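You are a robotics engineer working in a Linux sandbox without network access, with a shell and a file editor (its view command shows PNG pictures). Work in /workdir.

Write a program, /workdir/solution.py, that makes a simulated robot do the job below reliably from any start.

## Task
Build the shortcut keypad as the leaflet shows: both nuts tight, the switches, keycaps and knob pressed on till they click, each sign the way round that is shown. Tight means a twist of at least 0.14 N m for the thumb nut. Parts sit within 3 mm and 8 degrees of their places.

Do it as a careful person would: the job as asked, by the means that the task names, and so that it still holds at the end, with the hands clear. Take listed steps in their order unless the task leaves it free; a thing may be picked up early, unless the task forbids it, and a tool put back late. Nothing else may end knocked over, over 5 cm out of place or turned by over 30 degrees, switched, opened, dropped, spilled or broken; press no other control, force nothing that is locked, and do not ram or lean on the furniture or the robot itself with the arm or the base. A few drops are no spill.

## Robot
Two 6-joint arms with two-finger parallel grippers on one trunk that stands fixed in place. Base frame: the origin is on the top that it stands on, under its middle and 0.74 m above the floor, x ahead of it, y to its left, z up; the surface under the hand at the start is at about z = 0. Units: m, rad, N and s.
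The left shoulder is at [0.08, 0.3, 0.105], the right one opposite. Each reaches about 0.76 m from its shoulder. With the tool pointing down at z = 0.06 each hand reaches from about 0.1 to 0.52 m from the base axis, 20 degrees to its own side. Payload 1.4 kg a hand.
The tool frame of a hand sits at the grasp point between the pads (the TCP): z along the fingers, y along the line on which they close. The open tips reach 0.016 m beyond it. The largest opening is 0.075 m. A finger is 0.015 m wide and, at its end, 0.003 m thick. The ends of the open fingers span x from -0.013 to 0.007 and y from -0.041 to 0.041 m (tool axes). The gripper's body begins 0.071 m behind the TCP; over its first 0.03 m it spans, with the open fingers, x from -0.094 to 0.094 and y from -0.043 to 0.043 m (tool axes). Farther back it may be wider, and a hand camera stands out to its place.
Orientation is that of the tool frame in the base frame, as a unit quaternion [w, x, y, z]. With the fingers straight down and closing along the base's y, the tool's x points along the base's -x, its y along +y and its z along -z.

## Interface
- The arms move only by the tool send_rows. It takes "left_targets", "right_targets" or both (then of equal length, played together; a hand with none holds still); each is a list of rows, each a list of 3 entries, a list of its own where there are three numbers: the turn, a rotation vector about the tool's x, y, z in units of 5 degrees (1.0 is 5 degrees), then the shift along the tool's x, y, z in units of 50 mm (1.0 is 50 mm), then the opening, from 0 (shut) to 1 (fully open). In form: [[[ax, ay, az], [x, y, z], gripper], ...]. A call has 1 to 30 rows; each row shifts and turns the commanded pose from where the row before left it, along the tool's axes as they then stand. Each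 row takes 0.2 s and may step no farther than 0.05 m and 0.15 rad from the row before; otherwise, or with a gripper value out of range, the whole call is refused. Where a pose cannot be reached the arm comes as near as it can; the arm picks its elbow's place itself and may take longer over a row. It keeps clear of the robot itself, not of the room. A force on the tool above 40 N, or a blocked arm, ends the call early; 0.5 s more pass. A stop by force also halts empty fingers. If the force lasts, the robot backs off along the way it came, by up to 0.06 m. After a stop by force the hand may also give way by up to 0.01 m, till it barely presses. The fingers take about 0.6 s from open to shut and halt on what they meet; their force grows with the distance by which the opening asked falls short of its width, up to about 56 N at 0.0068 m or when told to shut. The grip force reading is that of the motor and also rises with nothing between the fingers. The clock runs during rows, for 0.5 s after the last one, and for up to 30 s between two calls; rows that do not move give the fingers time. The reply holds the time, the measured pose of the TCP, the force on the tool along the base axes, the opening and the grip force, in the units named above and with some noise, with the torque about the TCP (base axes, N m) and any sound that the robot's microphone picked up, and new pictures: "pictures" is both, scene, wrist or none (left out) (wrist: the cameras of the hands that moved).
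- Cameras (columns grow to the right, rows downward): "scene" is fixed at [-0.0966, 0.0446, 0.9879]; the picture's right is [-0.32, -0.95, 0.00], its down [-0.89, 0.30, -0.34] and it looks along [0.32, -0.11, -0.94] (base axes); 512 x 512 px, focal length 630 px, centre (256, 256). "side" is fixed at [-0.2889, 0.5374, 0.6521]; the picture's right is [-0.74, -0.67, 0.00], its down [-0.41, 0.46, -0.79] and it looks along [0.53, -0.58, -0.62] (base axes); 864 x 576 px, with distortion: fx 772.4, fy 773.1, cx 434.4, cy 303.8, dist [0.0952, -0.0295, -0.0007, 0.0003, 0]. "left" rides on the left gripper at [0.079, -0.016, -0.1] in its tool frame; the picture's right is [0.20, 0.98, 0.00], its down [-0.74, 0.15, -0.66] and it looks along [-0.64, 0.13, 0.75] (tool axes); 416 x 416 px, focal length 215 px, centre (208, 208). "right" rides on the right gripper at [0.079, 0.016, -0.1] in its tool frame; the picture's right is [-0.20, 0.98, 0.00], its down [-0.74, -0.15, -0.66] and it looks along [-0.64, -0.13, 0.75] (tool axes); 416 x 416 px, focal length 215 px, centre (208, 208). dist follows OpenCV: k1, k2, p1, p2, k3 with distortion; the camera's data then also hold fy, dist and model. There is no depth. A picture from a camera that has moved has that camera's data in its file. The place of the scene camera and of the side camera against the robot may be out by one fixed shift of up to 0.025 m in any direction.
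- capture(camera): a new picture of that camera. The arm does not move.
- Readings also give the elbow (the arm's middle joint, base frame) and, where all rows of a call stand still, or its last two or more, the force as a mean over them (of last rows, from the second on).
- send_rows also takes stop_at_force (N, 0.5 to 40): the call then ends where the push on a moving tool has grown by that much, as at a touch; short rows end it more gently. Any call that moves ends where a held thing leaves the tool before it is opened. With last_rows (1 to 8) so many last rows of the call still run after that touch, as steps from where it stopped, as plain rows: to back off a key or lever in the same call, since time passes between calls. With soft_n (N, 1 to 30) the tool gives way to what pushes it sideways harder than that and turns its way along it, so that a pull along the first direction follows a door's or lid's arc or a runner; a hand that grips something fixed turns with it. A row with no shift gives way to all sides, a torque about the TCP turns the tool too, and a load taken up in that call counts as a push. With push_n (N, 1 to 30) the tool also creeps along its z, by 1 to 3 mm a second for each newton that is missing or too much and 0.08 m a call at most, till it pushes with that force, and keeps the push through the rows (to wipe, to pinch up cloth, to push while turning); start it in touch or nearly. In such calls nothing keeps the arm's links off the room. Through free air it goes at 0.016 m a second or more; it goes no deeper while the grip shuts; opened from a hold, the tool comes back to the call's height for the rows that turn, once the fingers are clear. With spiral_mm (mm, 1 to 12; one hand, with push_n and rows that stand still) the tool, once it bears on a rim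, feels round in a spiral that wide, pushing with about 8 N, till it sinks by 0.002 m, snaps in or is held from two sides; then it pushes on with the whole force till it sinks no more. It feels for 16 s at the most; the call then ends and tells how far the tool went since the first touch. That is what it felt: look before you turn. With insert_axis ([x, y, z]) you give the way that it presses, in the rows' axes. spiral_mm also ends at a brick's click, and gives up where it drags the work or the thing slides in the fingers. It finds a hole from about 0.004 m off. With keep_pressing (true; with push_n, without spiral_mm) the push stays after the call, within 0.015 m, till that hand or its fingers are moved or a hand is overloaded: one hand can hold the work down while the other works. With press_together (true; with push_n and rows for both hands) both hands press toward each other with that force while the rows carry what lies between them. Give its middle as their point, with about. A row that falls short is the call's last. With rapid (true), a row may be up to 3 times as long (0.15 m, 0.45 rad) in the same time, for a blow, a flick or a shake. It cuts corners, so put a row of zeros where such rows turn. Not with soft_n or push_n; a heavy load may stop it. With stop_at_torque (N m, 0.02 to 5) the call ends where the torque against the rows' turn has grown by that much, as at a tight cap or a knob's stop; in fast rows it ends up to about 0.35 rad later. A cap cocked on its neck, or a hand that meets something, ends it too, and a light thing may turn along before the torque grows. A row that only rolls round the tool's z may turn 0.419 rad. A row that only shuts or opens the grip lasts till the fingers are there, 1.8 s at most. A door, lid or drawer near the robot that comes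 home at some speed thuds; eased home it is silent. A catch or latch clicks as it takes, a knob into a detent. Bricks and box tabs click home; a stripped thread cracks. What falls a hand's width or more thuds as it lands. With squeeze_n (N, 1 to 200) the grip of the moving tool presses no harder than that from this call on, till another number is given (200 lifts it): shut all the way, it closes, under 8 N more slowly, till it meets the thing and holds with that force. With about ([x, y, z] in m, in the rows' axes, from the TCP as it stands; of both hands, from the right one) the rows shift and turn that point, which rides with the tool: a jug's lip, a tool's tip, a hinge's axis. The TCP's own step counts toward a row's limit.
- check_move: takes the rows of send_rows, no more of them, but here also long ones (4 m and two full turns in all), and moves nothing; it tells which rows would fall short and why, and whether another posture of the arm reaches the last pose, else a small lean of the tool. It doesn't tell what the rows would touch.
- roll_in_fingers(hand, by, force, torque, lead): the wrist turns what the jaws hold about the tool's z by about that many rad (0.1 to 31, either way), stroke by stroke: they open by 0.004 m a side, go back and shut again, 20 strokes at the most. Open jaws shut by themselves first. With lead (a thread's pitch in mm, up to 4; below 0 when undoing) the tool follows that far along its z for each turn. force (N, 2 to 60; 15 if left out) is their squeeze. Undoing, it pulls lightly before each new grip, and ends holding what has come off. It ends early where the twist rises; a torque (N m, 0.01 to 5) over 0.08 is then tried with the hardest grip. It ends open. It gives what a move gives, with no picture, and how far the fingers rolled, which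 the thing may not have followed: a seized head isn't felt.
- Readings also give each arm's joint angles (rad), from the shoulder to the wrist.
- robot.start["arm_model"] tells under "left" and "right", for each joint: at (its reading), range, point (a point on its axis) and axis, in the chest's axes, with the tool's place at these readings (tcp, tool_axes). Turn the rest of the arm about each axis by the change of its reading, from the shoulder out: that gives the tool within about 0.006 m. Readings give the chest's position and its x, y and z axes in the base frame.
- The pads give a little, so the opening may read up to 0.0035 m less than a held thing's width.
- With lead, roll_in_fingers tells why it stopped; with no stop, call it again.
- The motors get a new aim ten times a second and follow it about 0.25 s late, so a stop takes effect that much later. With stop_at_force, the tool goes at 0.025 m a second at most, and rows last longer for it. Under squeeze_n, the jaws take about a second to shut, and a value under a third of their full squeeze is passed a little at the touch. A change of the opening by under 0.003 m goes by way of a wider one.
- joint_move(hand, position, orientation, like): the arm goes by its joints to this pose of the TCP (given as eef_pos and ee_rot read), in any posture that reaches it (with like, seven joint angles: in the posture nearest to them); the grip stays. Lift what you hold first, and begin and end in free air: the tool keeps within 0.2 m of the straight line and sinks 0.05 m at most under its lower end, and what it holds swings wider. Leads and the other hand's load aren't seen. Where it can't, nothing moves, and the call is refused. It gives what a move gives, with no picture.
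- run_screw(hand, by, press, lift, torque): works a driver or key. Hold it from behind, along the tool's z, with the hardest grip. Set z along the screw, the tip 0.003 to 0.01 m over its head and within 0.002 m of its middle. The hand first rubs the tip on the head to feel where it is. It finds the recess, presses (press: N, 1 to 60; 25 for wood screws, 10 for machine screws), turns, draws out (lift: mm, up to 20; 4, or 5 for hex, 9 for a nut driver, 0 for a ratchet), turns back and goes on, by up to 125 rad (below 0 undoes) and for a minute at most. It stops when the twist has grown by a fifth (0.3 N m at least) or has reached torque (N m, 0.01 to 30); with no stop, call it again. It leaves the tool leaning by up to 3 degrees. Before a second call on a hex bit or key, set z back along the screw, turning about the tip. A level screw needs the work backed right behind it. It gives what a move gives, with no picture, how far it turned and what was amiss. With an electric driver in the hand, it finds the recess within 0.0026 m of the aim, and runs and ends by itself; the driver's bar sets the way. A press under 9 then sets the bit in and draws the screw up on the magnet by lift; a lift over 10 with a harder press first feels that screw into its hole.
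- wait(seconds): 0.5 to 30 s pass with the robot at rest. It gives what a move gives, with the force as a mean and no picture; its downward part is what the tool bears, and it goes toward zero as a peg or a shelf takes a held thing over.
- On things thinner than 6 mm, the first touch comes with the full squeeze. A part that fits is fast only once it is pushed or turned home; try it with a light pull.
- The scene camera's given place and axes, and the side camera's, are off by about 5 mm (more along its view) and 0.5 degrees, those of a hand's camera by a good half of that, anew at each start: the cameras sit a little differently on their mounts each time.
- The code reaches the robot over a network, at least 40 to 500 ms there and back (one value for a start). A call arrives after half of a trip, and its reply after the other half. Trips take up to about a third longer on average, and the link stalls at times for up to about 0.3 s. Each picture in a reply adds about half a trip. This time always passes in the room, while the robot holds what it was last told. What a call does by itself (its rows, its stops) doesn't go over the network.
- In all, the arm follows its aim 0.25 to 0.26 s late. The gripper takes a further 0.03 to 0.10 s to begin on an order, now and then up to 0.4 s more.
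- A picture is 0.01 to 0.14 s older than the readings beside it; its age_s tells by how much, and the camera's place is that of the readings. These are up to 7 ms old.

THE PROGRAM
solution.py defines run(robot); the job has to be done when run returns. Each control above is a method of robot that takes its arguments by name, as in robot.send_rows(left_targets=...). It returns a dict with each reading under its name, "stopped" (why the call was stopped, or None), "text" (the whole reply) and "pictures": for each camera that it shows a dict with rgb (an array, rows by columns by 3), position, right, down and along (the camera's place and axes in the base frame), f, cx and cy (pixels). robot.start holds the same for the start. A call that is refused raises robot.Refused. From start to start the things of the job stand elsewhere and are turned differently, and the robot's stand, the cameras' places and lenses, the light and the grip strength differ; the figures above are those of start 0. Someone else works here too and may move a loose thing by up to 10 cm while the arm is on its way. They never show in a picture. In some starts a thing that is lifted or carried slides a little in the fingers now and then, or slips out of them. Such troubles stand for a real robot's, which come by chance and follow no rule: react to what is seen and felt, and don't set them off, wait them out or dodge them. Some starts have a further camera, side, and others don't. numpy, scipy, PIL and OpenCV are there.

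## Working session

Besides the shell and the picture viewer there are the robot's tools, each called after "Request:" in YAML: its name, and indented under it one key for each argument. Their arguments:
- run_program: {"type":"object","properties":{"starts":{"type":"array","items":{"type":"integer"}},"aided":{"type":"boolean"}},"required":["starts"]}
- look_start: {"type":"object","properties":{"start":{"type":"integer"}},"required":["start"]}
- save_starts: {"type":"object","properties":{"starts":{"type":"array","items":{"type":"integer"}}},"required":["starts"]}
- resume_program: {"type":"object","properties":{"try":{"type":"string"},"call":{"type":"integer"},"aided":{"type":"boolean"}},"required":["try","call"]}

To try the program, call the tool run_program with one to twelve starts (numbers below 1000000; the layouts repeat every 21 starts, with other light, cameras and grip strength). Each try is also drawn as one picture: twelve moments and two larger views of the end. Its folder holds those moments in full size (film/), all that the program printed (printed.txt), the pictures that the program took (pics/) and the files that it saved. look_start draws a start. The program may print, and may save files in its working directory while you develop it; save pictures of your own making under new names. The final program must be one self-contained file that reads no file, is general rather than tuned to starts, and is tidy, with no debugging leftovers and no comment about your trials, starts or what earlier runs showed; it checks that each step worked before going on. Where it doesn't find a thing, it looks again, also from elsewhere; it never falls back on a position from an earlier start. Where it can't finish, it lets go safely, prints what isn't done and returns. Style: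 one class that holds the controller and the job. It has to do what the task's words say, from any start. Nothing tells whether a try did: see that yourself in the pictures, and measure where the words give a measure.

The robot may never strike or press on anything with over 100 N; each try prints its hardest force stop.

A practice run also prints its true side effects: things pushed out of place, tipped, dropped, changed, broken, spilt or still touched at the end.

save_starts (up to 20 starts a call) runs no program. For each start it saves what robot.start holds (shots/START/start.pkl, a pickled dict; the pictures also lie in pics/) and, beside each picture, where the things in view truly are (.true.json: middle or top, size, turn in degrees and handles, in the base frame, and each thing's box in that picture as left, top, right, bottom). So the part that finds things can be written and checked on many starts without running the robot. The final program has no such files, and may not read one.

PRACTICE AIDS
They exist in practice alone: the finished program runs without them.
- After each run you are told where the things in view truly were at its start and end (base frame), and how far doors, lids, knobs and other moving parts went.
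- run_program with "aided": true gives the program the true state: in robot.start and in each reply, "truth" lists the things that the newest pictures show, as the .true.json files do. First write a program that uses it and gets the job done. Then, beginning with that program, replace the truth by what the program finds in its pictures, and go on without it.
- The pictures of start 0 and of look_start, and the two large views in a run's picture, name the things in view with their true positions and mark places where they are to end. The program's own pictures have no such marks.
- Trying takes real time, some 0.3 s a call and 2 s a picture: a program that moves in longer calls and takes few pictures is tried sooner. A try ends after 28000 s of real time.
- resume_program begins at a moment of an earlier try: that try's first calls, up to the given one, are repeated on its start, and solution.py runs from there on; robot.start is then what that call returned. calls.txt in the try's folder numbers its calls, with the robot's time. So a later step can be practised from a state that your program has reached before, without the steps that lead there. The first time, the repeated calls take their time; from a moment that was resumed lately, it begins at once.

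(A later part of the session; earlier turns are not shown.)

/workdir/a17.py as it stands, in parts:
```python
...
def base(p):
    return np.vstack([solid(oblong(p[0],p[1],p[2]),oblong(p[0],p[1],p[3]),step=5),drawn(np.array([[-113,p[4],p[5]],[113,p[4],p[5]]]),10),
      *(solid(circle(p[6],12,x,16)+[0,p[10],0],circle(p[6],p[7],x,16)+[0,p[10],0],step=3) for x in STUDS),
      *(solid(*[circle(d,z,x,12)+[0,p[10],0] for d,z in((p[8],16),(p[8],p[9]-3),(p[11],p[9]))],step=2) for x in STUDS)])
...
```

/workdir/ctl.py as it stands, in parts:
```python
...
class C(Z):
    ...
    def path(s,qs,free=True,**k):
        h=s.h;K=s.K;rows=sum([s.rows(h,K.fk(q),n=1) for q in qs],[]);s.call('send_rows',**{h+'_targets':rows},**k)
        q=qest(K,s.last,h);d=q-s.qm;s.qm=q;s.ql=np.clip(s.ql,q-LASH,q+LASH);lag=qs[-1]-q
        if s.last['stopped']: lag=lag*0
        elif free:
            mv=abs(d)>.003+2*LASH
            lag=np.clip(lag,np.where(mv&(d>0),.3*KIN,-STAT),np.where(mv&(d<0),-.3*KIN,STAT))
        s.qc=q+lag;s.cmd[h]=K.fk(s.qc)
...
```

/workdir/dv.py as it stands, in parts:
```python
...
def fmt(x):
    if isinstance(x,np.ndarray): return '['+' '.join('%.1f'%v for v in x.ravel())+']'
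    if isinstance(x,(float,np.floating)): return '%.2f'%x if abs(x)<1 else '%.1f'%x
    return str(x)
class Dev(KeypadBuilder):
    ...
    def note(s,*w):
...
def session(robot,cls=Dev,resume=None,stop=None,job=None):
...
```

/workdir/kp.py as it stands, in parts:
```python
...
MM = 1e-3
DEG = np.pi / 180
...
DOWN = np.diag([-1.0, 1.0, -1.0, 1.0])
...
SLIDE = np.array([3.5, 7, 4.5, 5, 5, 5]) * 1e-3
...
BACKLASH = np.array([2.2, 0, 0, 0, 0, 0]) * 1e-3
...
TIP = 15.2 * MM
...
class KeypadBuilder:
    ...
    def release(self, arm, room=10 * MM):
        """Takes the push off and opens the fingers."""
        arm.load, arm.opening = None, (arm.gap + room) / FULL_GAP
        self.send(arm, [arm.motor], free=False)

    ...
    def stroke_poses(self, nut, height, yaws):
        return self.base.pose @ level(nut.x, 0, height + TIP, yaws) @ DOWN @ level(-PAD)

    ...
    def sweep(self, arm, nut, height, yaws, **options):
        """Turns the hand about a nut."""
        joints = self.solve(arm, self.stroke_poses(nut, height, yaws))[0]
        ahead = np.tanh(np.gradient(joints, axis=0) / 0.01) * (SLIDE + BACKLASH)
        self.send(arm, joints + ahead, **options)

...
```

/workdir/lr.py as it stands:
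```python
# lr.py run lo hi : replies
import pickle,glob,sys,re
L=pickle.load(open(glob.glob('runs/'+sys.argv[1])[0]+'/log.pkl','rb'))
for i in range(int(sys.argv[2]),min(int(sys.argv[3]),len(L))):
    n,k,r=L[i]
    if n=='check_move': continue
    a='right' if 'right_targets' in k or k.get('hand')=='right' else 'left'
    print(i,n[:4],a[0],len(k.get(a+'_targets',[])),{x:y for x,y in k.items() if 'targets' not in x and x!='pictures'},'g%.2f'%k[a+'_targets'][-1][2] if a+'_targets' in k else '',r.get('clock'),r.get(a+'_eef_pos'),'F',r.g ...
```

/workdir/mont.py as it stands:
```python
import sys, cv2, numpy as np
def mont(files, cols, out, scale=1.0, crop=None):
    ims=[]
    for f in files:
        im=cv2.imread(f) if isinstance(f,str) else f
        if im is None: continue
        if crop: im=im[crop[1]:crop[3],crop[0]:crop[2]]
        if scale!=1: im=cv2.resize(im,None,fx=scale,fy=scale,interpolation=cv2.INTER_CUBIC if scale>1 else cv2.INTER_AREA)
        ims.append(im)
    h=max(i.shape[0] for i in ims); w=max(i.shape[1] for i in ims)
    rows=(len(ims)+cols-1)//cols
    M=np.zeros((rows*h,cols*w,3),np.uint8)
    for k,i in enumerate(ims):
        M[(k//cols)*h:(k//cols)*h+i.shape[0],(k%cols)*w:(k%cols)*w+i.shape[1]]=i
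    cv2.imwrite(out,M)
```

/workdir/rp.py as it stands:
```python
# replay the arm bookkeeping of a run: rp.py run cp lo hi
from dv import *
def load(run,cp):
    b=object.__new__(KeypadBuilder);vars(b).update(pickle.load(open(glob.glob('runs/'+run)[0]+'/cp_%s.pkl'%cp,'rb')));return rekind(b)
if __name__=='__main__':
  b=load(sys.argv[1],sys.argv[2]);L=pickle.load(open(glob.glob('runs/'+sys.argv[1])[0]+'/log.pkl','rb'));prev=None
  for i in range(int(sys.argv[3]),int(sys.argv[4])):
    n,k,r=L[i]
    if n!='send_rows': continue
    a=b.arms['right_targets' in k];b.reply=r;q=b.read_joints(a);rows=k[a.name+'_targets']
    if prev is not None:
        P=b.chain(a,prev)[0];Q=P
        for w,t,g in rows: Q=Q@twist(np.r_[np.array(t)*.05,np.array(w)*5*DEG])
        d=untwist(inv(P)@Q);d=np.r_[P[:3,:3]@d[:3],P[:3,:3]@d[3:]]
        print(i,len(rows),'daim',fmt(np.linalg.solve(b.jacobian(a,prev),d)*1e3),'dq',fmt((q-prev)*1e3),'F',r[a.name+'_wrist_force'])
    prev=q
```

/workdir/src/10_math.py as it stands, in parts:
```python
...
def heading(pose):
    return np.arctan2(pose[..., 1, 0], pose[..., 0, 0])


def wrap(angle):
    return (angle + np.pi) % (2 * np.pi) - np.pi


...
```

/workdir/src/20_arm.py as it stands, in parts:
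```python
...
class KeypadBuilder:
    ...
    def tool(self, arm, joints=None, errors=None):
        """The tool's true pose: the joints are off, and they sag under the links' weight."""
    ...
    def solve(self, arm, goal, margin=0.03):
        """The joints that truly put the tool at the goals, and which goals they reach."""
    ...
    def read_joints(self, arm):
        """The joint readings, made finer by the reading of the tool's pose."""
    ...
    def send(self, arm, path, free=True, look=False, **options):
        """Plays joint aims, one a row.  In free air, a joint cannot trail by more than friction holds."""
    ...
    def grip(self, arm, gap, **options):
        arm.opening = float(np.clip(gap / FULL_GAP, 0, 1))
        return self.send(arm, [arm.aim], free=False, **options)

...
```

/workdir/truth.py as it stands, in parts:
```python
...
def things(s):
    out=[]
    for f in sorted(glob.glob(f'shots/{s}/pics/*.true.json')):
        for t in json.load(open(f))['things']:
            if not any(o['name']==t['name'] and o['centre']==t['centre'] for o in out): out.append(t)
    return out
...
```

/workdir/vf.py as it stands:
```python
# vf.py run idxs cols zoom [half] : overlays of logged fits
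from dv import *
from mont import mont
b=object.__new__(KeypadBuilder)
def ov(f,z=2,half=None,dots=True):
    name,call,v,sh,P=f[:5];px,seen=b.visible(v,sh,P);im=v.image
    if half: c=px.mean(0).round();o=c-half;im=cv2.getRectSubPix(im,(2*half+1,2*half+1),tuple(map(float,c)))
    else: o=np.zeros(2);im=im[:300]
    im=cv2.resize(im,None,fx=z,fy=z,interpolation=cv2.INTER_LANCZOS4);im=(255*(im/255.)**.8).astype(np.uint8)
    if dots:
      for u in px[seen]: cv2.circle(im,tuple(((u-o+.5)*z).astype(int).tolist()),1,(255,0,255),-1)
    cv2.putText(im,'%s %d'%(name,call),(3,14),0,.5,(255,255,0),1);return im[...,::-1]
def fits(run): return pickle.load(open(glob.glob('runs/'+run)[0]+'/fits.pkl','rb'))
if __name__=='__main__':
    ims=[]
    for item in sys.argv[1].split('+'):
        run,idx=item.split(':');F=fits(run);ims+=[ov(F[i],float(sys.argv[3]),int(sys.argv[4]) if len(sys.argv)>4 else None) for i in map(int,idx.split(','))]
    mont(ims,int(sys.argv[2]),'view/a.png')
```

```bash
cd /workdir && python3 - <<'E'
import pickle
L=pickle.load(open('runs/041_start63/log.pkl','rb'))
print({k for n,a,r in L for k in r})
for i,(n,a,r) in enumerate(L):
    if r.get('heard'): print(i,r['heard'])
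print(L[45][2]['text'][:1500])
print([t for t in L[45][2]['truth'] if 'nut' in t['name']])
for i in range(38,52): r=L[i][2];print(i,r['clock'],r['left_eef_pos'],r['left_ft_torque'],r['left_joint angles'])
E
ls runs/041_start63/pics | tail -30 | head -5; python3 -c "
from mont import mont
import cv2,glob
f=sorted(glob.glob('runs/041_start63/pics/*left.png'))[-12:]
mont([cv2.resize(cv2.imread(x)[110:250,140:280],None,fx=2.3,fy=2.3,interpolation=cv2.INTER_CUBIC) for x in f],4,'view/a.png')"
```

```text
{'arm_model', 'left_joint angles', 'left_elbow', 'left_ft_torque', 'right_eef_pos', 'left_mean force', 'left_finger_force', 'left_eef_pos', "left joints allow a turn about the tool's z of", 'right_finger_force', 'left_wrist_force', 'right_joint angles', 'right_finger_gap', 'text', 'chest position', 'clock', 'left_finger_gap', 'left_ee_rot', 'right_ee_rot', 'right_elbow', 'stopped', 'truth', 'right_ft_torque', 'right_mean force', 'right_wrist_force', 'chest axes'}
clock: 402.6
left_eef_pos: [0.2048, 0.0702, 0.0415]
left_ee_rot: [0.001, 0.129, 0.991, -0.024]
left_wrist_force: [-0.4, 1.0, 12.7]
left_mean force: [-0.33, 0.77, 13.17]
left_ft_torque: [0.22, -0.03, 0.66]
left_finger_gap: 0.0207
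left_finger_force: 52.7
left_joint angles: [0.892, 0.148, 0.0, 2.004, 0.955, 1.538, 0.635]
left_elbow: [0.0998, 0.2517, 0.3678]
right_eef_pos: [0.2026, -0.4806, 0.1769]
right_ee_rot: [0.069, 0.437, 0.896, -0.029]
right_wrist_force: [0.1, 0.1, 0.2]
right_mean force: [0.0, -0.1, -0.2]
right_ft_torque: [-0.04, -0.02, 0.0]
right_finger_gap: 0.021
right_finger_force: 0.1
right_joint angles: [-0.908, -0.108, 0.0, 1.705, 1.395, 1.562, 0.0]
right_elbow: [0.0548, -0.2929, 0.3642]
left joints allow a turn about the tool's z of: [2.793, -1.571]
chest position: [0.0001, -0.0001, 0.1051]
chest axes: [[1.0, 0.0, 0.0001], [0.0, 1.0, 0.0], [-0.0001, 0.0, 1.0]]
[{'name': 'thumb nut', 'centre': [0.212, 0.076, 0.031], 'size': [0.02, 0.02, 0.013], 'yaw': -138.0, 'tilt': 0, 'foot_top_z': [0.025, 0.038]}, {'name': 'thumb nut', 'centre': [0.014, 0.071, 0.007], 'size': [0.02, 0.02, 0.013], 'yaw': 162.0, 'tilt': 0, 'foot_top_z': [0.0, 0.013]}]
38 391.5 [0.2089, 0.0676, 0.0442] [0.0, -0.03, -0.06] [0.833, 0.03, 0.0, 2.124, 0.951, 1.557, 1.524]
39 392.5 [0.2082, 0.069, 0.0443] [0.05, -0.03, -0.02] [0.829, 0.031, 0.0, 2.124, 0.956, 1.555, 1.524]
40 394.1 [0.2068, 0.0686, 0.0428] [0.18, -0.07, 0.1] [0.833, 0.042, 0.0, 2.121, 0.935, 1.548, 1.368]
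41 395.8 [0.2066, 0.0688, 0.0424] [0.26, 0.0, 0.13] [0.834, 0.072, 0.0, 2.091, 0.939, 1.538, 1.208]
42 397.5 [0.2064, 0.0691, 0.0421] [0.25, -0.04, 0.1] [0.843, 0.098, 0.0, 2.061, 0.944, 1.534, 1.044]
43 399.2 [0.2062, 0.0693, 0.042] [0.35, 0.12, 0.16] [0.855, 0.117, 0.0, 2.04, 0.946, 1.532, 0.897]
44 400.9 [0.2056, 0.0696, 0.0416] [0.28, 0.06, 0.51] [0.873, 0.136, 0.0, 2.019, 0.953, 1.536, 0.771]
45 402.6 [0.2048, 0.0702, 0.0415] [0.22, -0.03, 0.66] [0.892, 0.148, 0.0, 2.004, 0.955, 1.538, 0.635]
46 404.3 [0.2047, 0.0707, 0.0412] [0.32, -0.02, 0.23] [0.92, 0.161, 0.0, 1.986, 0.955, 1.541, 0.44]
47 406.0 [0.2048, 0.071, 0.041] [0.46, -0.02, 0.33] [0.942, 0.169, 0.0, 1.976, 0.956, 1.541, 0.288]
48 407.7 [0.2049, 0.0712, 0.041] [0.2, 0.02, 0.23] [0.97, 0.173, 0.0, 1.969, 0.956, 1.546, 0.134]
49 409.4 [0.205, 0.0715, 0.041] [-0.02, 0.05, 0.22] [0.993, 0.175, 0.0, 1.969, 0.956, 1.546, -0.016]
50 411.1 [0.2054, 0.0716, 0.041] [-0.09, -0.01, 0.22] [1.016, 0.175, 0.0, 1.969, 0.958, 1.546, -0.164]
51 412.8 [0.2059, 0.0705, 0.0411] [0.05, 0.13, 0.46] [1.037, 0.166, 0.0, 1.977, 0.949, 1.548, -0.293]
264_left.json
264_left.png
266_left.json
266_left.png
267_left.json
```

View /workdir/view/a.png

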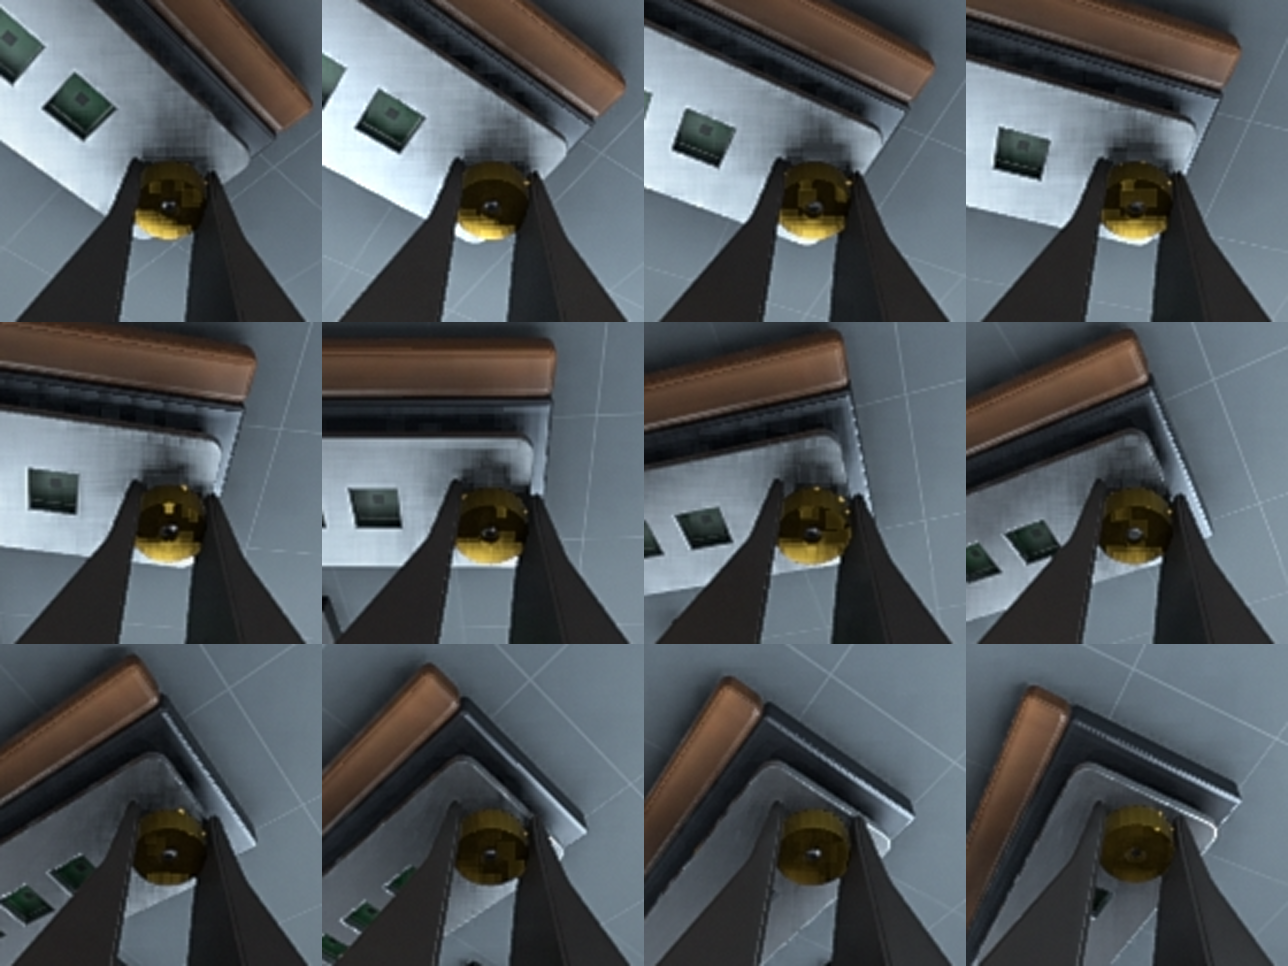

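```bash
cd /workdir && cat > solution.py <<'E'
import sys; sys.path.insert(0,'/workdir')
from dv import *
def job(s):
    arm=s.arms[0];nut=s.things[3];arm.motor=s.read_joints(arm);arm.aim=arm.motor.copy();arm.link=arm.motor.copy();arm.gap=s.reply['left_finger_gap'];arm.opening=.44
    s.busy=arm
    now=heading(inv(s.base.pose)@s.tool(arm)@DOWN);top=now+150*DEG;h=.031
    def tr():
        T=s.reply['truth'];n=[t for t in T if t['name'].startswith('thumb') and t['centre'][2]>.02];b=[t for t in T if t['name'].startswith('switch plate')]
        return str([t['yaw'] for t in n+b])
    def steps(yaws,hh,tag):
        for a,b in zip(yaws,yaws[1:]):
            j=s.solve(arm,s.stroke_poses(nut,hh,np.linspace(a,b,3)))[0];j=(j+np.tanh(np.gradient(j,axis=0)/.01)*(SLIDE+BACKLASH))[1:]
            s.send(arm,[*j],free=False,look=tag!='open')
            P=inv(s.base.pose)@s.tool(arm);y=heading(P@DOWN)
            s.note(tag,wrap(top-y)/DEG,'Tz',s.reply['left_ft_torque'][2]*100,'lag6',(arm.aim-arm.motor)[5]*1e3,s.reply['left_wrist_force'],arm.gap*1e3,'tip',(P[2,3]-TIP)*1e3,s.sounds,tr() if tag!='open' else '')
    for k in range(3):
        s.sweep(arm,nut,h,np.linspace(now,top,8),rapid=True)
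        s.grip(arm,0,squeeze_n=50)
        steps(top-np.arange(0,61,5)*DEG,h-.004,'sq50')
        s.release(arm,12*MM)
        s.grip(arm,0,squeeze_n=50)
        steps(top-np.arange(60,49,-5)*DEG,h-.004,'undo')
        s.release(arm,12*MM);now=top-50*DEG
def run(robot): session(robot,resume=('040_start63','second_nut'),job=job)
E
```

```text
(no output)
```

Request:
resume_program:
  try: "040_start63"
  call: 194
  aided: true

```text
start 63: the program ran to its end; ended at 407 s after 57 calls; force stops 0; side effects: none; picture: runs/042_start63/film.png
truly, at the start (base frame, m): keypad base middle [0.202, -0.019, 0.019], turned -92.0 degrees; circuit board middle [0.297, -0.05, 0.019], turned -90.0 degrees; switch plate middle [0.371, -0.051, 0.012], turned -85.0 degrees; thumb nut middle [0.233, 0.14, 0.007], turned -83.0 degrees; thumb nut middle [0.014, 0.071, 0.007], turned 162.0 degrees; red key switch middle [0.007, 0.189, 0.008], turned -52.0 degrees; blue key switch middle [0.358, 0.239, 0.008], turned 14.0 degrees; yellow key switch middle [0.068, 0.091, 0.008], turned -13.0 degrees; green key switch middle [0.037, 0.137, 0.008], turned -5.0 degrees; brown key switch middle [0.084, 0.023, 0.008], turned -74.0 degrees; teal keycap middle [0.093, -0.043, 0.006], turned 22.0 degrees; orange keycap middle [0.052, -0.096, 0.006], turned -179.0 degrees; purple keycap middle [0.203, -0.235, 0.006], turned 2.0 degrees; pink keycap middle [0.155, -0.318, 0.006], turned 169.0 degrees; cream keycap middle [0.202, -0.295, 0.006], turned 50.0 degrees; knurled knob middle [0.401, -0.263, 0.009], turned 60.0 degrees
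truly, at the end (base frame, m): keypad base middle [0.201, -0.019, 0.019], turned -92.0 degrees; circuit board middle [0.208, -0.019, 0.027], turned -92.0 degrees; switch plate middle [0.208, -0.019, 0.023], turned -92.0 degrees; thumb nut middle [0.212, 0.076, 0.032], turned -158.0 degrees; thumb nut middle [0.014, 0.071, 0.007], turned 162.0 degrees; red key switch middle [0.007, 0.189, 0.008], turned -52.0 degrees; blue key switch middle [0.358, 0.239, 0.008], turned 14.0 degrees; yellow key switch middle [0.068, 0.091, 0.008], turned -13.0 degrees; green key switch middle [0.037, 0.137, 0.008], turned -5.0 degrees; brown key switch middle [0.084, 0.023, 0.008], turned -74.0 degrees; teal keycap middle [0.093, -0.043, 0.006], turned 22.0 degrees; orange keycap middle [0.052, -0.096, 0.006], turned -179.0 degrees; purple keycap middle [0.203, -0.235, 0.006], turned 2.0 degrees; pink keycap middle [0.155, -0.318, 0.006], turned 169.0 degrees; cream keycap middle [0.202, -0.295, 0.006], turned 50.0 degrees; knurled knob middle [0.401, -0.263, 0.009], turned 60.0 degrees
cpu 3
```

```bash
cd /workdir && cut -d' ' -f3- runs/042_start63/log.txt | sed 's/, /,/g'
```

```text
sq50 4.9 Tz 1.0 lag6 -12.0 [-0.9,0.9,2.0] 19.8 tip 29.3 [] [-104.0,-92.0]
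sq50 9.0 Tz 9.0 lag6 -24.4 [-2.0,0.9,0.3] 19.6 tip 29.1 [] [-105.0,-92.0]
sq50 13.4 Tz 13.0 lag6 -34.0 [-1.0,0.6,1.4] 19.6 tip 28.9 [] [-109.0,-92.0]
sq50 18.3 Tz 16.0 lag6 -33.6 [-1.4,-0.7,1.9] 19.6 tip 29.1 [] [-113.0,-92.0]
sq50 22.7 Tz 14.0 lag6 -41.5 [-1.1,-0.4,0.5] 19.6 tip 29.0 [] [-117.0,-92.0]
sq50 27.7 Tz 19.0 lag6 -38.3 [-1.7,0.8,0.7] 19.6 tip 28.9 [] [-122.0,-92.0]
sq50 32.3 Tz 26.0 lag6 -43.6 [-2.0,-0.7,0.5] 19.6 tip 29.1 [] [-126.0,-92.0]
sq50 37.0 Tz 35.0 lag6 -51.1 [-0.1,0.1,0.3] 19.7 tip 29.0 [] [-130.0,-92.0]
sq50 41.7 Tz 37.0 lag6 -54.7 [-0.6,1.0,0.7] 19.7 tip 29.1 [] [-135.0,-92.0]
sq50 46.1 Tz 43.0 lag6 -62.8 [-0.5,0.1,1.0] 19.7 tip 29.0 [] [-139.0,-92.0]
sq50 50.8 Tz 47.0 lag6 -66.4 [-0.7,-0.2,1.5] 19.8 tip 28.9 [] [-143.0,-92.0]
sq50 55.5 Tz 53.0 lag6 -70.4 [-0.7,0.5,1.0] 19.8 tip 28.9 [] [-147.0,-92.0]
undo 55.0 Tz 3.0 lag6 6.0 [0.1,0.8,1.6] 19.6 tip 29.0 [] [-147.0,-92.0]
undo 51.8 Tz -14.0 lag6 28.5 [1.5,1.1,3.9] 19.8 tip 29.1 [] [-147.0,-92.0]
sq50 4.4 Tz 2.0 lag6 -24.6 [-1.1,0.5,1.3] 19.6 tip 28.9 [] [-147.0,-92.0]
sq50 8.0 Tz 23.0 lag6 -46.9 [-1.5,0.9,1.2] 19.1 tip 29.0 [] [-147.0,-92.0]
sq50 11.4 Tz 39.0 lag6 -71.2 [-1.3,-0.4,1.7] 19.7 tip 29.1 [] [-148.0,-92.0]
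sq50 15.5 Tz 53.0 lag6 -80.8 [-1.8,-0.7,-0.5] 19.6 tip 29.2 [] [-151.0,-92.0]
sq50 20.2 Tz 58.0 lag6 -83.5 [-2.1,-1.1,1.2] 19.7 tip 29.2 [] [-155.0,-92.0]
sq50 24.4 Tz 66.0 lag6 -94.5 [-1.5,-0.5,-0.6] 20.4 tip 29.3 [] [-157.0,-92.0]
sq50 30.4 Tz 48.0 lag6 -72.1 [-1.0,-0.7,1.9] 20.3 tip 29.2 [] [-158.0,-92.0]
sq50 35.9 Tz 46.0 lag6 -64.1 [0.3,0.9,-0.3] 20.7 tip 29.0 [] [-158.0,-92.0]
sq50 40.9 Tz 43.0 lag6 -68.7 [-1.1,0.9,0.0] 20.8 tip 29.0 [] [-159.0,-92.0]
sq50 46.3 Tz 40.0 lag6 -60.9 [-1.2,1.4,1.3] 20.4 tip 29.0 [] [-159.0,-92.0]
sq50 52.0 Tz 25.0 lag6 -48.7 [-0.7,0.4,0.3] 20.5 tip 29.0 [] [-159.0,-92.0]
sq50 57.9 Tz 14.0 lag6 -36.5 [0.2,1.0,0.3] 20.0 tip 29.0 [] [-159.0,-92.0]
undo 57.4 Tz -29.0 lag6 40.5 [2.8,0.8,3.4] 19.9 tip 29.2 [] [-159.0,-92.0]
undo 54.5 Tz -52.0 lag6 73.8 [1.4,0.8,3.8] 19.9 tip 29.2 [] [-156.0,-92.0]
sq50 4.6 Tz 10.0 lag6 -21.0 [-1.3,-0.4,0.5] 20.4 tip 29.2 [] [-156.0,-92.0]
sq50 9.4 Tz 0.00 lag6 -21.5 [-1.5,-0.3,1.1] 19.9 tip 28.9 [] [-156.0,-92.0]
sq50 14.0 Tz 12.0 lag6 -25.4 [-1.4,0.8,0.4] 19.9 tip 29.0 [] [-156.0,-92.0]
sq50 17.5 Tz 28.0 lag6 -47.6 [-1.7,0.0,1.0] 19.9 tip 28.9 [] [-156.0,-92.0]
sq50 20.8 Tz 44.0 lag6 -72.9 [-0.2,-0.2,0.0] 19.7 tip 29.0 [] [-157.0,-92.0]
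sq50 24.9 Tz 57.0 lag6 -86.9 [-1.3,-0.9,0.3] 20.0 tip 29.0 [] [-157.0,-92.0]
sq50 30.0 Tz 62.0 lag6 -86.1 [-1.5,-0.8,2.0] 20.6 tip 29.0 [] [-158.0,-92.0]
sq50 36.0 Tz 40.0 lag6 -69.7 [-1.3,-1.0,1.2] 20.8 tip 29.0 [] [-158.0,-92.0]
sq50 42.1 Tz 27.0 lag6 -55.4 [-1.4,-0.6,0.9] 20.9 tip 29.2 [] [-159.0,-92.0]
sq50 46.9 Tz 33.0 lag6 -57.7 [-1.7,0.9,1.3] 20.3 tip 29.0 [] [-159.0,-92.0]
sq50 53.5 Tz 13.0 lag6 -32.6 [0.0,0.7,1.1] 20.5 tip 29.1 [] [-159.0,-92.0]
sq50 59.0 Tz 2.0 lag6 -21.3 [0.5,0.3,1.4] 19.9 tip 29.0 [] [-159.0,-92.0]
undo 58.4 Tz -40.0 lag6 51.4 [0.0,0.6,2.5] 19.8 tip 29.3 [] [-159.0,-92.0]
undo 54.3 Tz -49.0 lag6 64.8 [0.6,0.3,3.2] 20.1 tip 29.5 [] [-158.0,-92.0]
```

```bash
cd /workdir
python3 lr.py 040_start63 300 330; tail -22 runs/040_start63/log.txt | grep -v '^ ' | cut -c1-200;python3 vf.py 040_start63:19,20,21 3 1.2; python3 - <<'E'
from vf import *
from rp import load
b=load('040_start63','second_nut')
for f in b.fixtures: print(fmt(f[0][:3,3]*1e3),f[1],f[2])
for f in fits('040_start63')[19:22]: print(fmt(f[4][:3,3]*1e3),fmt(f[2].tool[:3,3]*1e3),fmt(f[2].tool[:3,:3].T))
ims=[cv2.imread('view/a.png'),cv2.imread(sorted(glob.glob('runs/040_start63/film/*'))[-1])]
w=ims[0].shape[1];cv2.imwrite('view/a.png',np.vstack([ims[0],cv2.resize(ims[1],(w,w*400//640))]))
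E
```

```text
308 send l 24 {} g0.49 450.3 [-0.0012, 0.0985, 0.0531] F [0.0, 0.8, 0.8] T [0.03, -0.02, 0.0] 0.037 0.1  
310 send l 1 {'rapid': False} g0.49 451.5 [0.0039, 0.0905, 0.0334] F [-0.9, 0.8, -0.6] T [-0.01, -0.02, 0.02] 0.037 0.1  
311 send l 1 {} g0.49 452.5 [0.0035, 0.088, 0.0366] F [-1.2, -0.7, 0.3] T [0.0, 0.01, 0.04] 0.037 0.0  
312 send l 1 {} g0.49 453.4 [0.0025, 0.0869, 0.0397] F [0.8, -0.1, 0.8] T [0.01, 0.01, -0.04] 0.037 0.1  
313 send l 1 {} g0.49 454.2 [0.0029, 0.0863, 0.0402] F [-0.5, -0.3, -0.4] T [-0.01, -0.02, 0.02] 0.037 0.1  
314 send l 1 {} g0.49 455.1 [0.0025, 0.0864, 0.0405] F [-0.4, -0.6, 1.1] T [-0.04, 0.0, -0.02] 0.037 0.0  
315 send l 1 {} g0.49 456.0 [0.0035, 0.0885, 0.0368] F [1.2, 0.4, 0.6] T [0.01, 0.0, -0.05] 0.037 0.0  
316 send l 1 {} g0.49 456.8 [0.0048, 0.0885, 0.0355] F [0.5, 0.9, -0.7] T [0.03, 0.0, 0.02] 0.037 0.0  
317 send l 1 {} g0.49 457.6 [0.0036, 0.0872, 0.0385] F [0.8, 0.1, -0.4] T [0.0, 0.0, -0.02] 0.037 0.0  
318 send l 1 {} g0.49 458.5 [0.0012, 0.0862, 0.0413] F [0.2, -1.0, -1.0] T [-0.01, -0.01, -0.04] 0.037 0.2  
319 send l 1 {} g0.49 459.3 [0.0014, 0.086, 0.0422] F [-0.1, -0.2, 0.9] T [-0.02, 0.01, 0.0] 0.037 0.2  
320 send l 1 {} g0.49 460.2 [0.0015, 0.0882, 0.0384] F [0.4, 0.2, 0.7] T [0.03, -0.03, -0.02] 0.037 0.1  
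321 send l 4 {'rapid': False} g0.49 461.4 [0.0049, 0.0936, 0.025] F [0.9, 2.0, 1.0] T [-0.02, 0.06, -0.01] 0.037 0.1  stopped in row 4 (left hand): the force on the tool passed its limit at 40 N (the readings are from after the stop); the commanded pose is now the mea
kp.Mishap: the left arm was stopped: stopped in row 4 (left hand): the force on the tool passed its limit at 40 N (the readings are from after the stop); the commanded pose is now the measured one
[554.6 -35.8 107.7] [0.05, 0.27, 0.17] 0
[360.0 -787.9 0.0] [0.16, 0.36, 0.06] 0
[360.0 -937.9 0.0] [0.16, 0.36, 0.11] 0
[1.4 5.0 0.6] [0, 0, 0.05] 0.051
[1.4 5.0 0.6] [0, 0, 0.1] 0.036
[1.4 5.0 0.6] [0, 0, 0.4] 0.025
[64.8 303.9 -1.1] [0.033, 0.1, 0.003] 0
[64.8 303.9 -1.1] [0, 0, 0.14] 0.04
[55.2 -303.9 2.1] [0.033, 0.1, 0.003] 0
[55.2 -303.9 2.1] [0, 0, 0.14] 0.04
[15.5 77.5 -0.5] [5.2 101.7 52.2] [-0.0 0.9 -0.5 1.0 0.1 0.2 0.2 -0.5 -0.8]
[12.1 75.1 0.2] [42.5 75.4 47.6] [-0.9 0.0 0.5 0.0 1.0 0.0 -0.5 0.0 -0.9]
[15.6 80.0 -0.9] [12.5 109.4 42.4] [0.0 0.7 -0.7 1.0 -0.0 0.0 -0.0 -0.7 -0.7]
```

View /workdir/view/a.png

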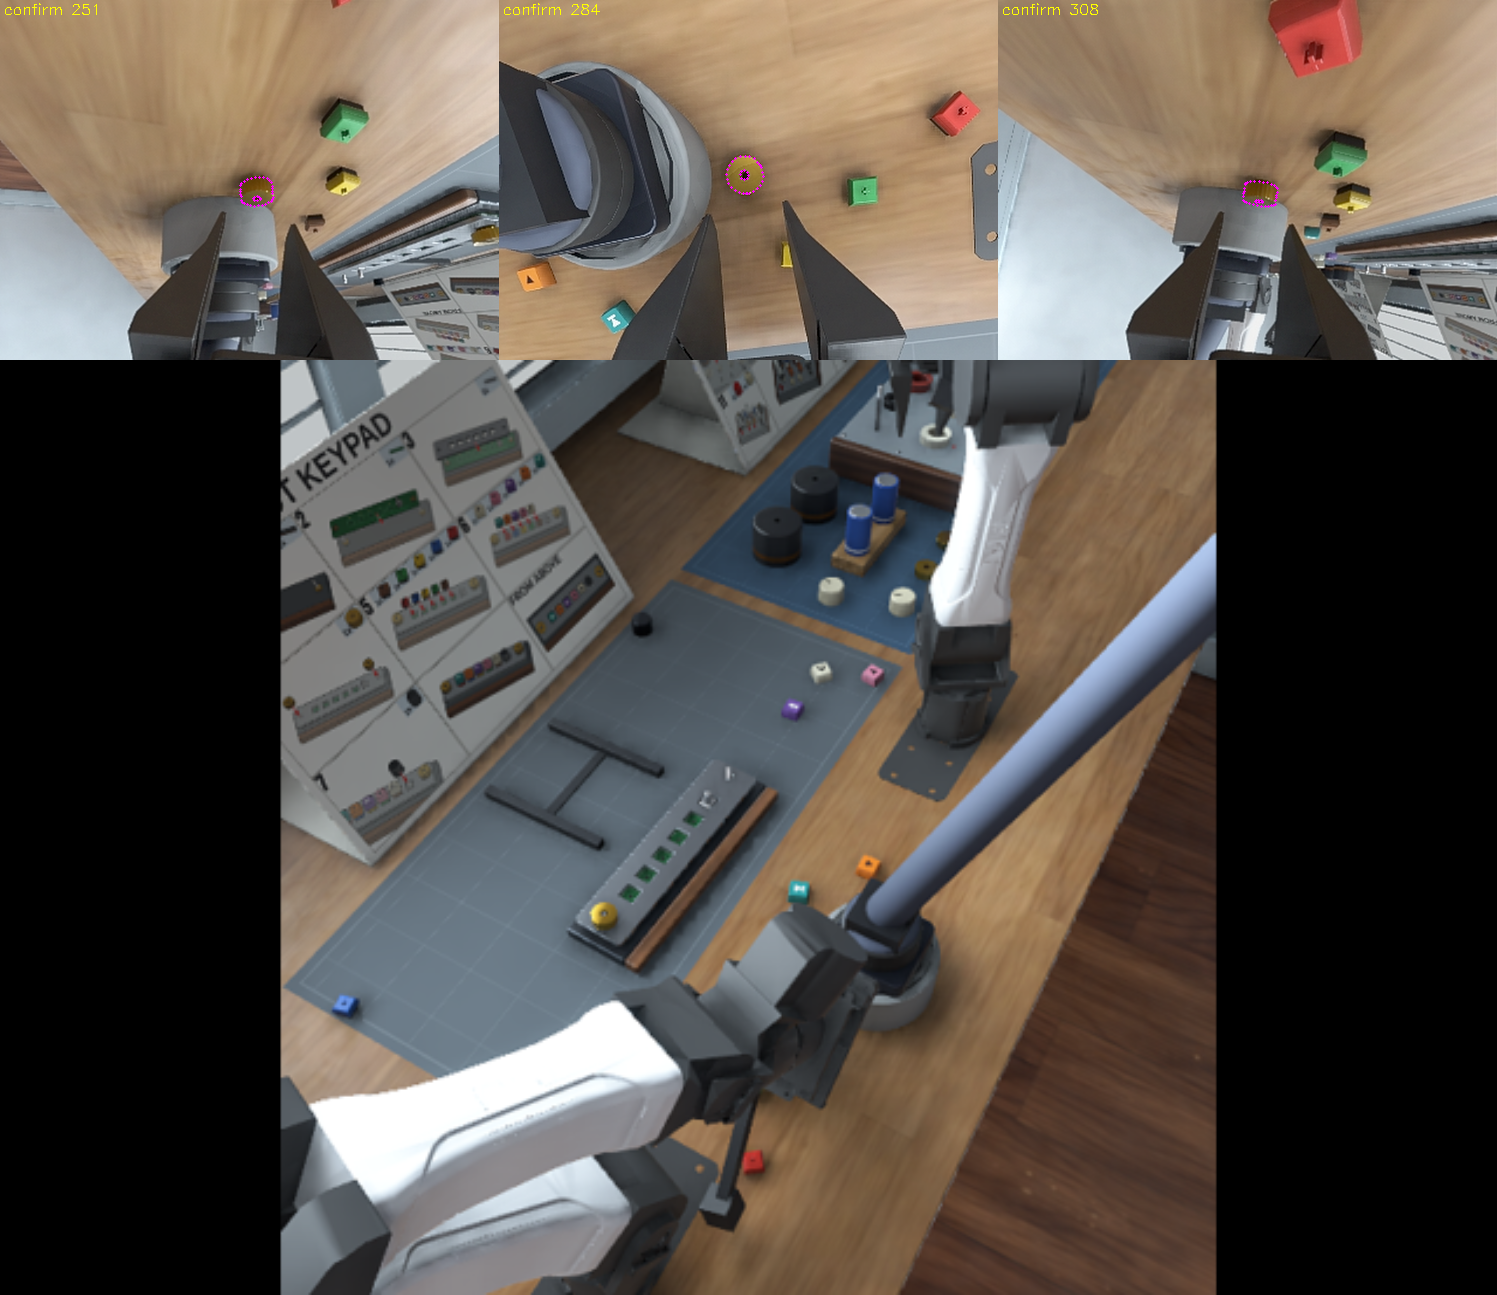

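```bash
cd /workdir && grep -E '^(31[0-9]|320) ' runs/040_start63/log.txt | cut -c1-150; grep -E '^(10[1-9]|11[0-9]|12[0-9]|13[0-2]) .*trim' runs/040_start63/log.txt | cut -c1-150; python3 rp.py 040_start63 second_nut 309 321
```

```text
310 452s   trim [-1.3 -3.1 5.6 7.9] [0.0 -6.5 -11.3 0.0 0.0 0.0] [-1.0 2.1 1.3 -6.4 -1.5 -2.3]
311 452s   trim [-0.8 -0.6 2.4 6.5] [2.3 -12.9 0.3 0.0 0.0 0.0] [2.2 -5.8 -3.9 -2.1 1.3 1.8]
312 453s   trim [-0.6 1.0 -0.4 0.9] [4.3 -7.9 5.2 0.0 0.0 0.0] [-2.7 -6.4 -1.6 2.7 -3.1 0.0]
313 454s   trim [-0.2 1.3 -1.0 -0.6] [3.0 -8.9 7.0 0.0 0.0 0.0] [1.4 -12.6 9.6 2.0 0.7 -0.2]
314 455s   trim [-0.4 1.3 -1.2 -3.2] [3.8 -6.7 6.6 0.0 0.0 0.0] [-1.3 -15.9 13.5 0.3 -1.3 -1.5]
315 456s   trim [-0.8 -1.1 2.4 -0.6] [1.6 -4.8 -3.6 0.0 0.0 0.0] [1.6 -3.3 7.2 0.6 2.6 -0.6]
316 457s   trim [-2.0 -1.2 3.6 1.4] [6.8 -11.6 -3.3 0.0 0.0 0.0] [6.6 -9.1 -7.6 0.8 0.9 3.1]
317 458s   trim [-1.7 0.5 0.7 -1.9] [8.2 -8.4 2.5 0.0 0.0 0.0] [1.3 -16.5 -2.8 -0.9 -3.1 -0.3]
318 458s   trim [0.6 1.7 -1.9 1.9] [0.2 -10.0 10.0 0.0 0.0 0.0] [2.9 -11.4 -0.4 4.0 -1.5 -0.1]
319 459s   trim [1.0 1.8 -2.7 0.3] [-1.3 -5.4 9.7 0.0 0.0 0.0] [5.6 -10.0 13.0 1.5 1.6 0.4]
102 183s   trim [-1.0 -1.7 0.5 3.9] [8.6 -0.8 -1.3 0.0 0.0 0.0] [4.6 5.7 5.0 -4.9 -12.4 11.3]
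103 184s   trim [0.0 -1.1 1.0 10.3] [4.0 -2.7 -1.8 0.0 0.0 0.0] [4.8 -1.0 2.2 -2.9 -7.0 2.5]
105 186s   trim [2.6 -3.8 3.3 6.8] [7.8 -2.9 -12.4 0.0 0.0 0.0] [-1.3 -20.2 -1.7 -14.3 -17.9 8.4]
106 187s   trim [0.3 -1.4 1.5 9.7] [4.4 -4.2 -2.5 0.0 0.0 0.0] [7.9 -6.4 -7.7 -3.6 -5.1 2.1]
107 188s   trim [-1.2 -0.0 0.5 13.6] [3.0 -6.5 4.1 0.0 0.0 0.0] [7.2 -11.1 -4.2 0.9 -3.9 1.2]
108 189s   trim [-1.0 -0.4 0.6 17.5] [3.9 -5.5 2.6 0.0 0.0 0.0] [9.1 -15.5 8.6 -0.6 -2.3 4.2]
109 190s   trim [-0.8 -0.3 0.6 19.4] [3.2 -5.3 2.3 0.0 0.0 0.0] [8.2 -18.7 10.2 -0.3 -1.4 1.8]
110 190s   trim [-0.7 -0.6 0.6 21.2] [3.7 -4.5 1.4 0.0 0.0 0.0] [6.3 -20.5 10.8 -0.1 -3.8 0.4]
111 191s   trim [-0.4 -0.1 -0.2 22.5] [1.2 0.1 0.8 0.0 0.0 0.0] [7.0 -18.8 2.7 -0.3 0.2 -0.1]
117 199s   trim [-0.3 -1.5 -0.0 -2.5] [4.5 0.0 -4.0 0.0 0.0 0.0] [8.0 -3.2 1.3 -1.5 9.7 10.6]
118 200s   trim [0.9 -0.7 -0.0 2.0] [-0.8 0.0 -4.2 0.0 0.0 0.0] [6.2 -1.9 -8.1 -1.3 4.3 3.2]
119 201s   trim [0.4 0.1 -0.0 3.4] [-1.4 0.0 -0.5 0.0 0.0 0.0] [5.2 -2.0 -10.4 3.3 1.0 1.3]
120 201s   trim [0.1 -0.3 -0.0 5.7] [0.5 0.0 -1.0 0.0 0.0 0.0] [-3.1 0.1 -4.3 2.5 0.0 4.5]
121 202s   trim [0.1 -0.3 -0.0 5.7] [0.4 0.0 -1.2 0.0 0.0 0.0] [-3.3 0.1 -5.7 0.7 0.1 1.3]
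122 203s   trim [0.1 -0.4 -0.0 5.8] [0.5 0.0 -1.4 0.0 0.0 0.0] [-3.2 -0.1 -6.2 -0.7 -0.1 0.6]
123 204s   trim [0.0 -0.2 -0.0 5.6] [0.4 0.0 -0.8 0.0 0.0 0.0] [-3.5 -0.5 -7.3 0.3 0.1 -0.0]
124 205s   trim [-0.2 0.2 -0.0 4.9] [0.1 -0.0 1.0 0.0 0.0 0.0] [-3.5 -0.5 -7.3 0.3 0.1 -0.0]
125 206s   trim [0.6 -0.2 -0.0 4.1] [-1.2 0.0 -1.7 0.0 0.0 0.0] [-2.9 -0.9 0.7 2.0 2.2 -0.6]
126 207s   trim [0.5 -0.4 0.0 2.6] [-0.6 0.0 -2.3 0.0 0.0 0.0] [-5.4 -1.4 -7.4 1.0 -0.3 -1.6]
127 208s   trim [0.5 -0.4 0.0 2.7] [-0.4 0.0 -2.2 0.0 0.0 0.0] [-6.9 -0.7 -8.9 0.5 -0.3 -0.4]
128 208s   trim [0.5 -0.3 0.0 2.7] [-0.5 0.0 -2.0 0.0 0.0 0.0] [-7.1 -0.1 -10.0 0.1 0.0 -0.2]
129 209s   trim [0.4 -0.4 0.0 3.4] [-0.4 0.0 -2.1 0.0 0.0 0.0] [-5.4 -0.5 -10.5 -0.5 -0.2 0.7]
130 210s   trim [0.2 0.2 0.0 2.6] [-1.2 -0.0 0.3 0.0 0.0 0.0] [-7.5 -2.1 -10.0 0.2 1.2 -0.6]
131 211s   trim [-0.0 0.2 0.0 3.3] [-0.5 -0.0 0.7 0.0 0.0 0.0] [-7.0 -1.0 -3.3 1.1 -0.7 0.5]
311 1 daim [-0.1 -1.7 -17.2 4.8 1.0 1.5] dq [-3.3 6.4 -11.9 0.2 -1.8 -2.5] F [-1.2, -0.7, 0.3]
312 1 daim [-0.0 -14.2 2.7 1.6 -0.9 -1.3] dq [4.9 -13.4 0.5 -3.4 3.5 0.5] F [0.8, -0.1, 0.8]
313 1 daim [-0.0 -8.4 11.3 -2.0 2.2 -0.0] dq [-4.1 -2.3 0.0 -1.2 -1.7 0.2] F [-0.5, -0.3, -0.4]
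314 1 daim [0.0 -5.2 4.2 -1.5 -0.5 0.2] dq [2.7 -2.1 0.3 0.3 1.5 1.5] F [-0.4, -0.6, 1.1]
315 1 daim [0.0 10.6 3.9 0.3 0.9 1.1] dq [-2.9 -1.5 10.3 -0.5 -3.0 0.2] F [1.2, 0.4, 0.6]
316 1 daim [-0.1 2.0 -15.4 -0.1 -1.9 0.4] dq [-4.9 8.1 -0.6 -0.7 -0.2 -3.2] F [0.5, 0.9, -0.7]
317 1 daim [0.0 -9.7 -2.0 -0.3 -0.7 -2.1] dq [5.2 -2.1 -6.8 1.2 3.4 1.2] F [0.8, 0.1, -0.4]
318 1 daim [10.3 -5.1 2.0 0.7 2.0 0.3] dq [8.8 -10.1 -0.4 -4.2 0.5 -0.0] F [0.2, -1.0, -1.0]
319 1 daim [-0.0 -6.0 14.9 -2.8 1.0 0.0] dq [-2.7 -7.4 1.5 -0.3 -2.1 -0.4] F [-0.1, -0.2, 0.9]
320 1 daim [0.0 6.7 5.8 -0.6 -1.1 -0.3] dq [1.4 7.0 5.7 0.9 -3.4 -5.5] F [0.4, 0.2, 0.7]
```

```bash
cd /workdir && python3 vf.py 040_start74:5,6+040_start63:5+040_start66:9,10,11 3 1.55
```

```text
(no output)
```

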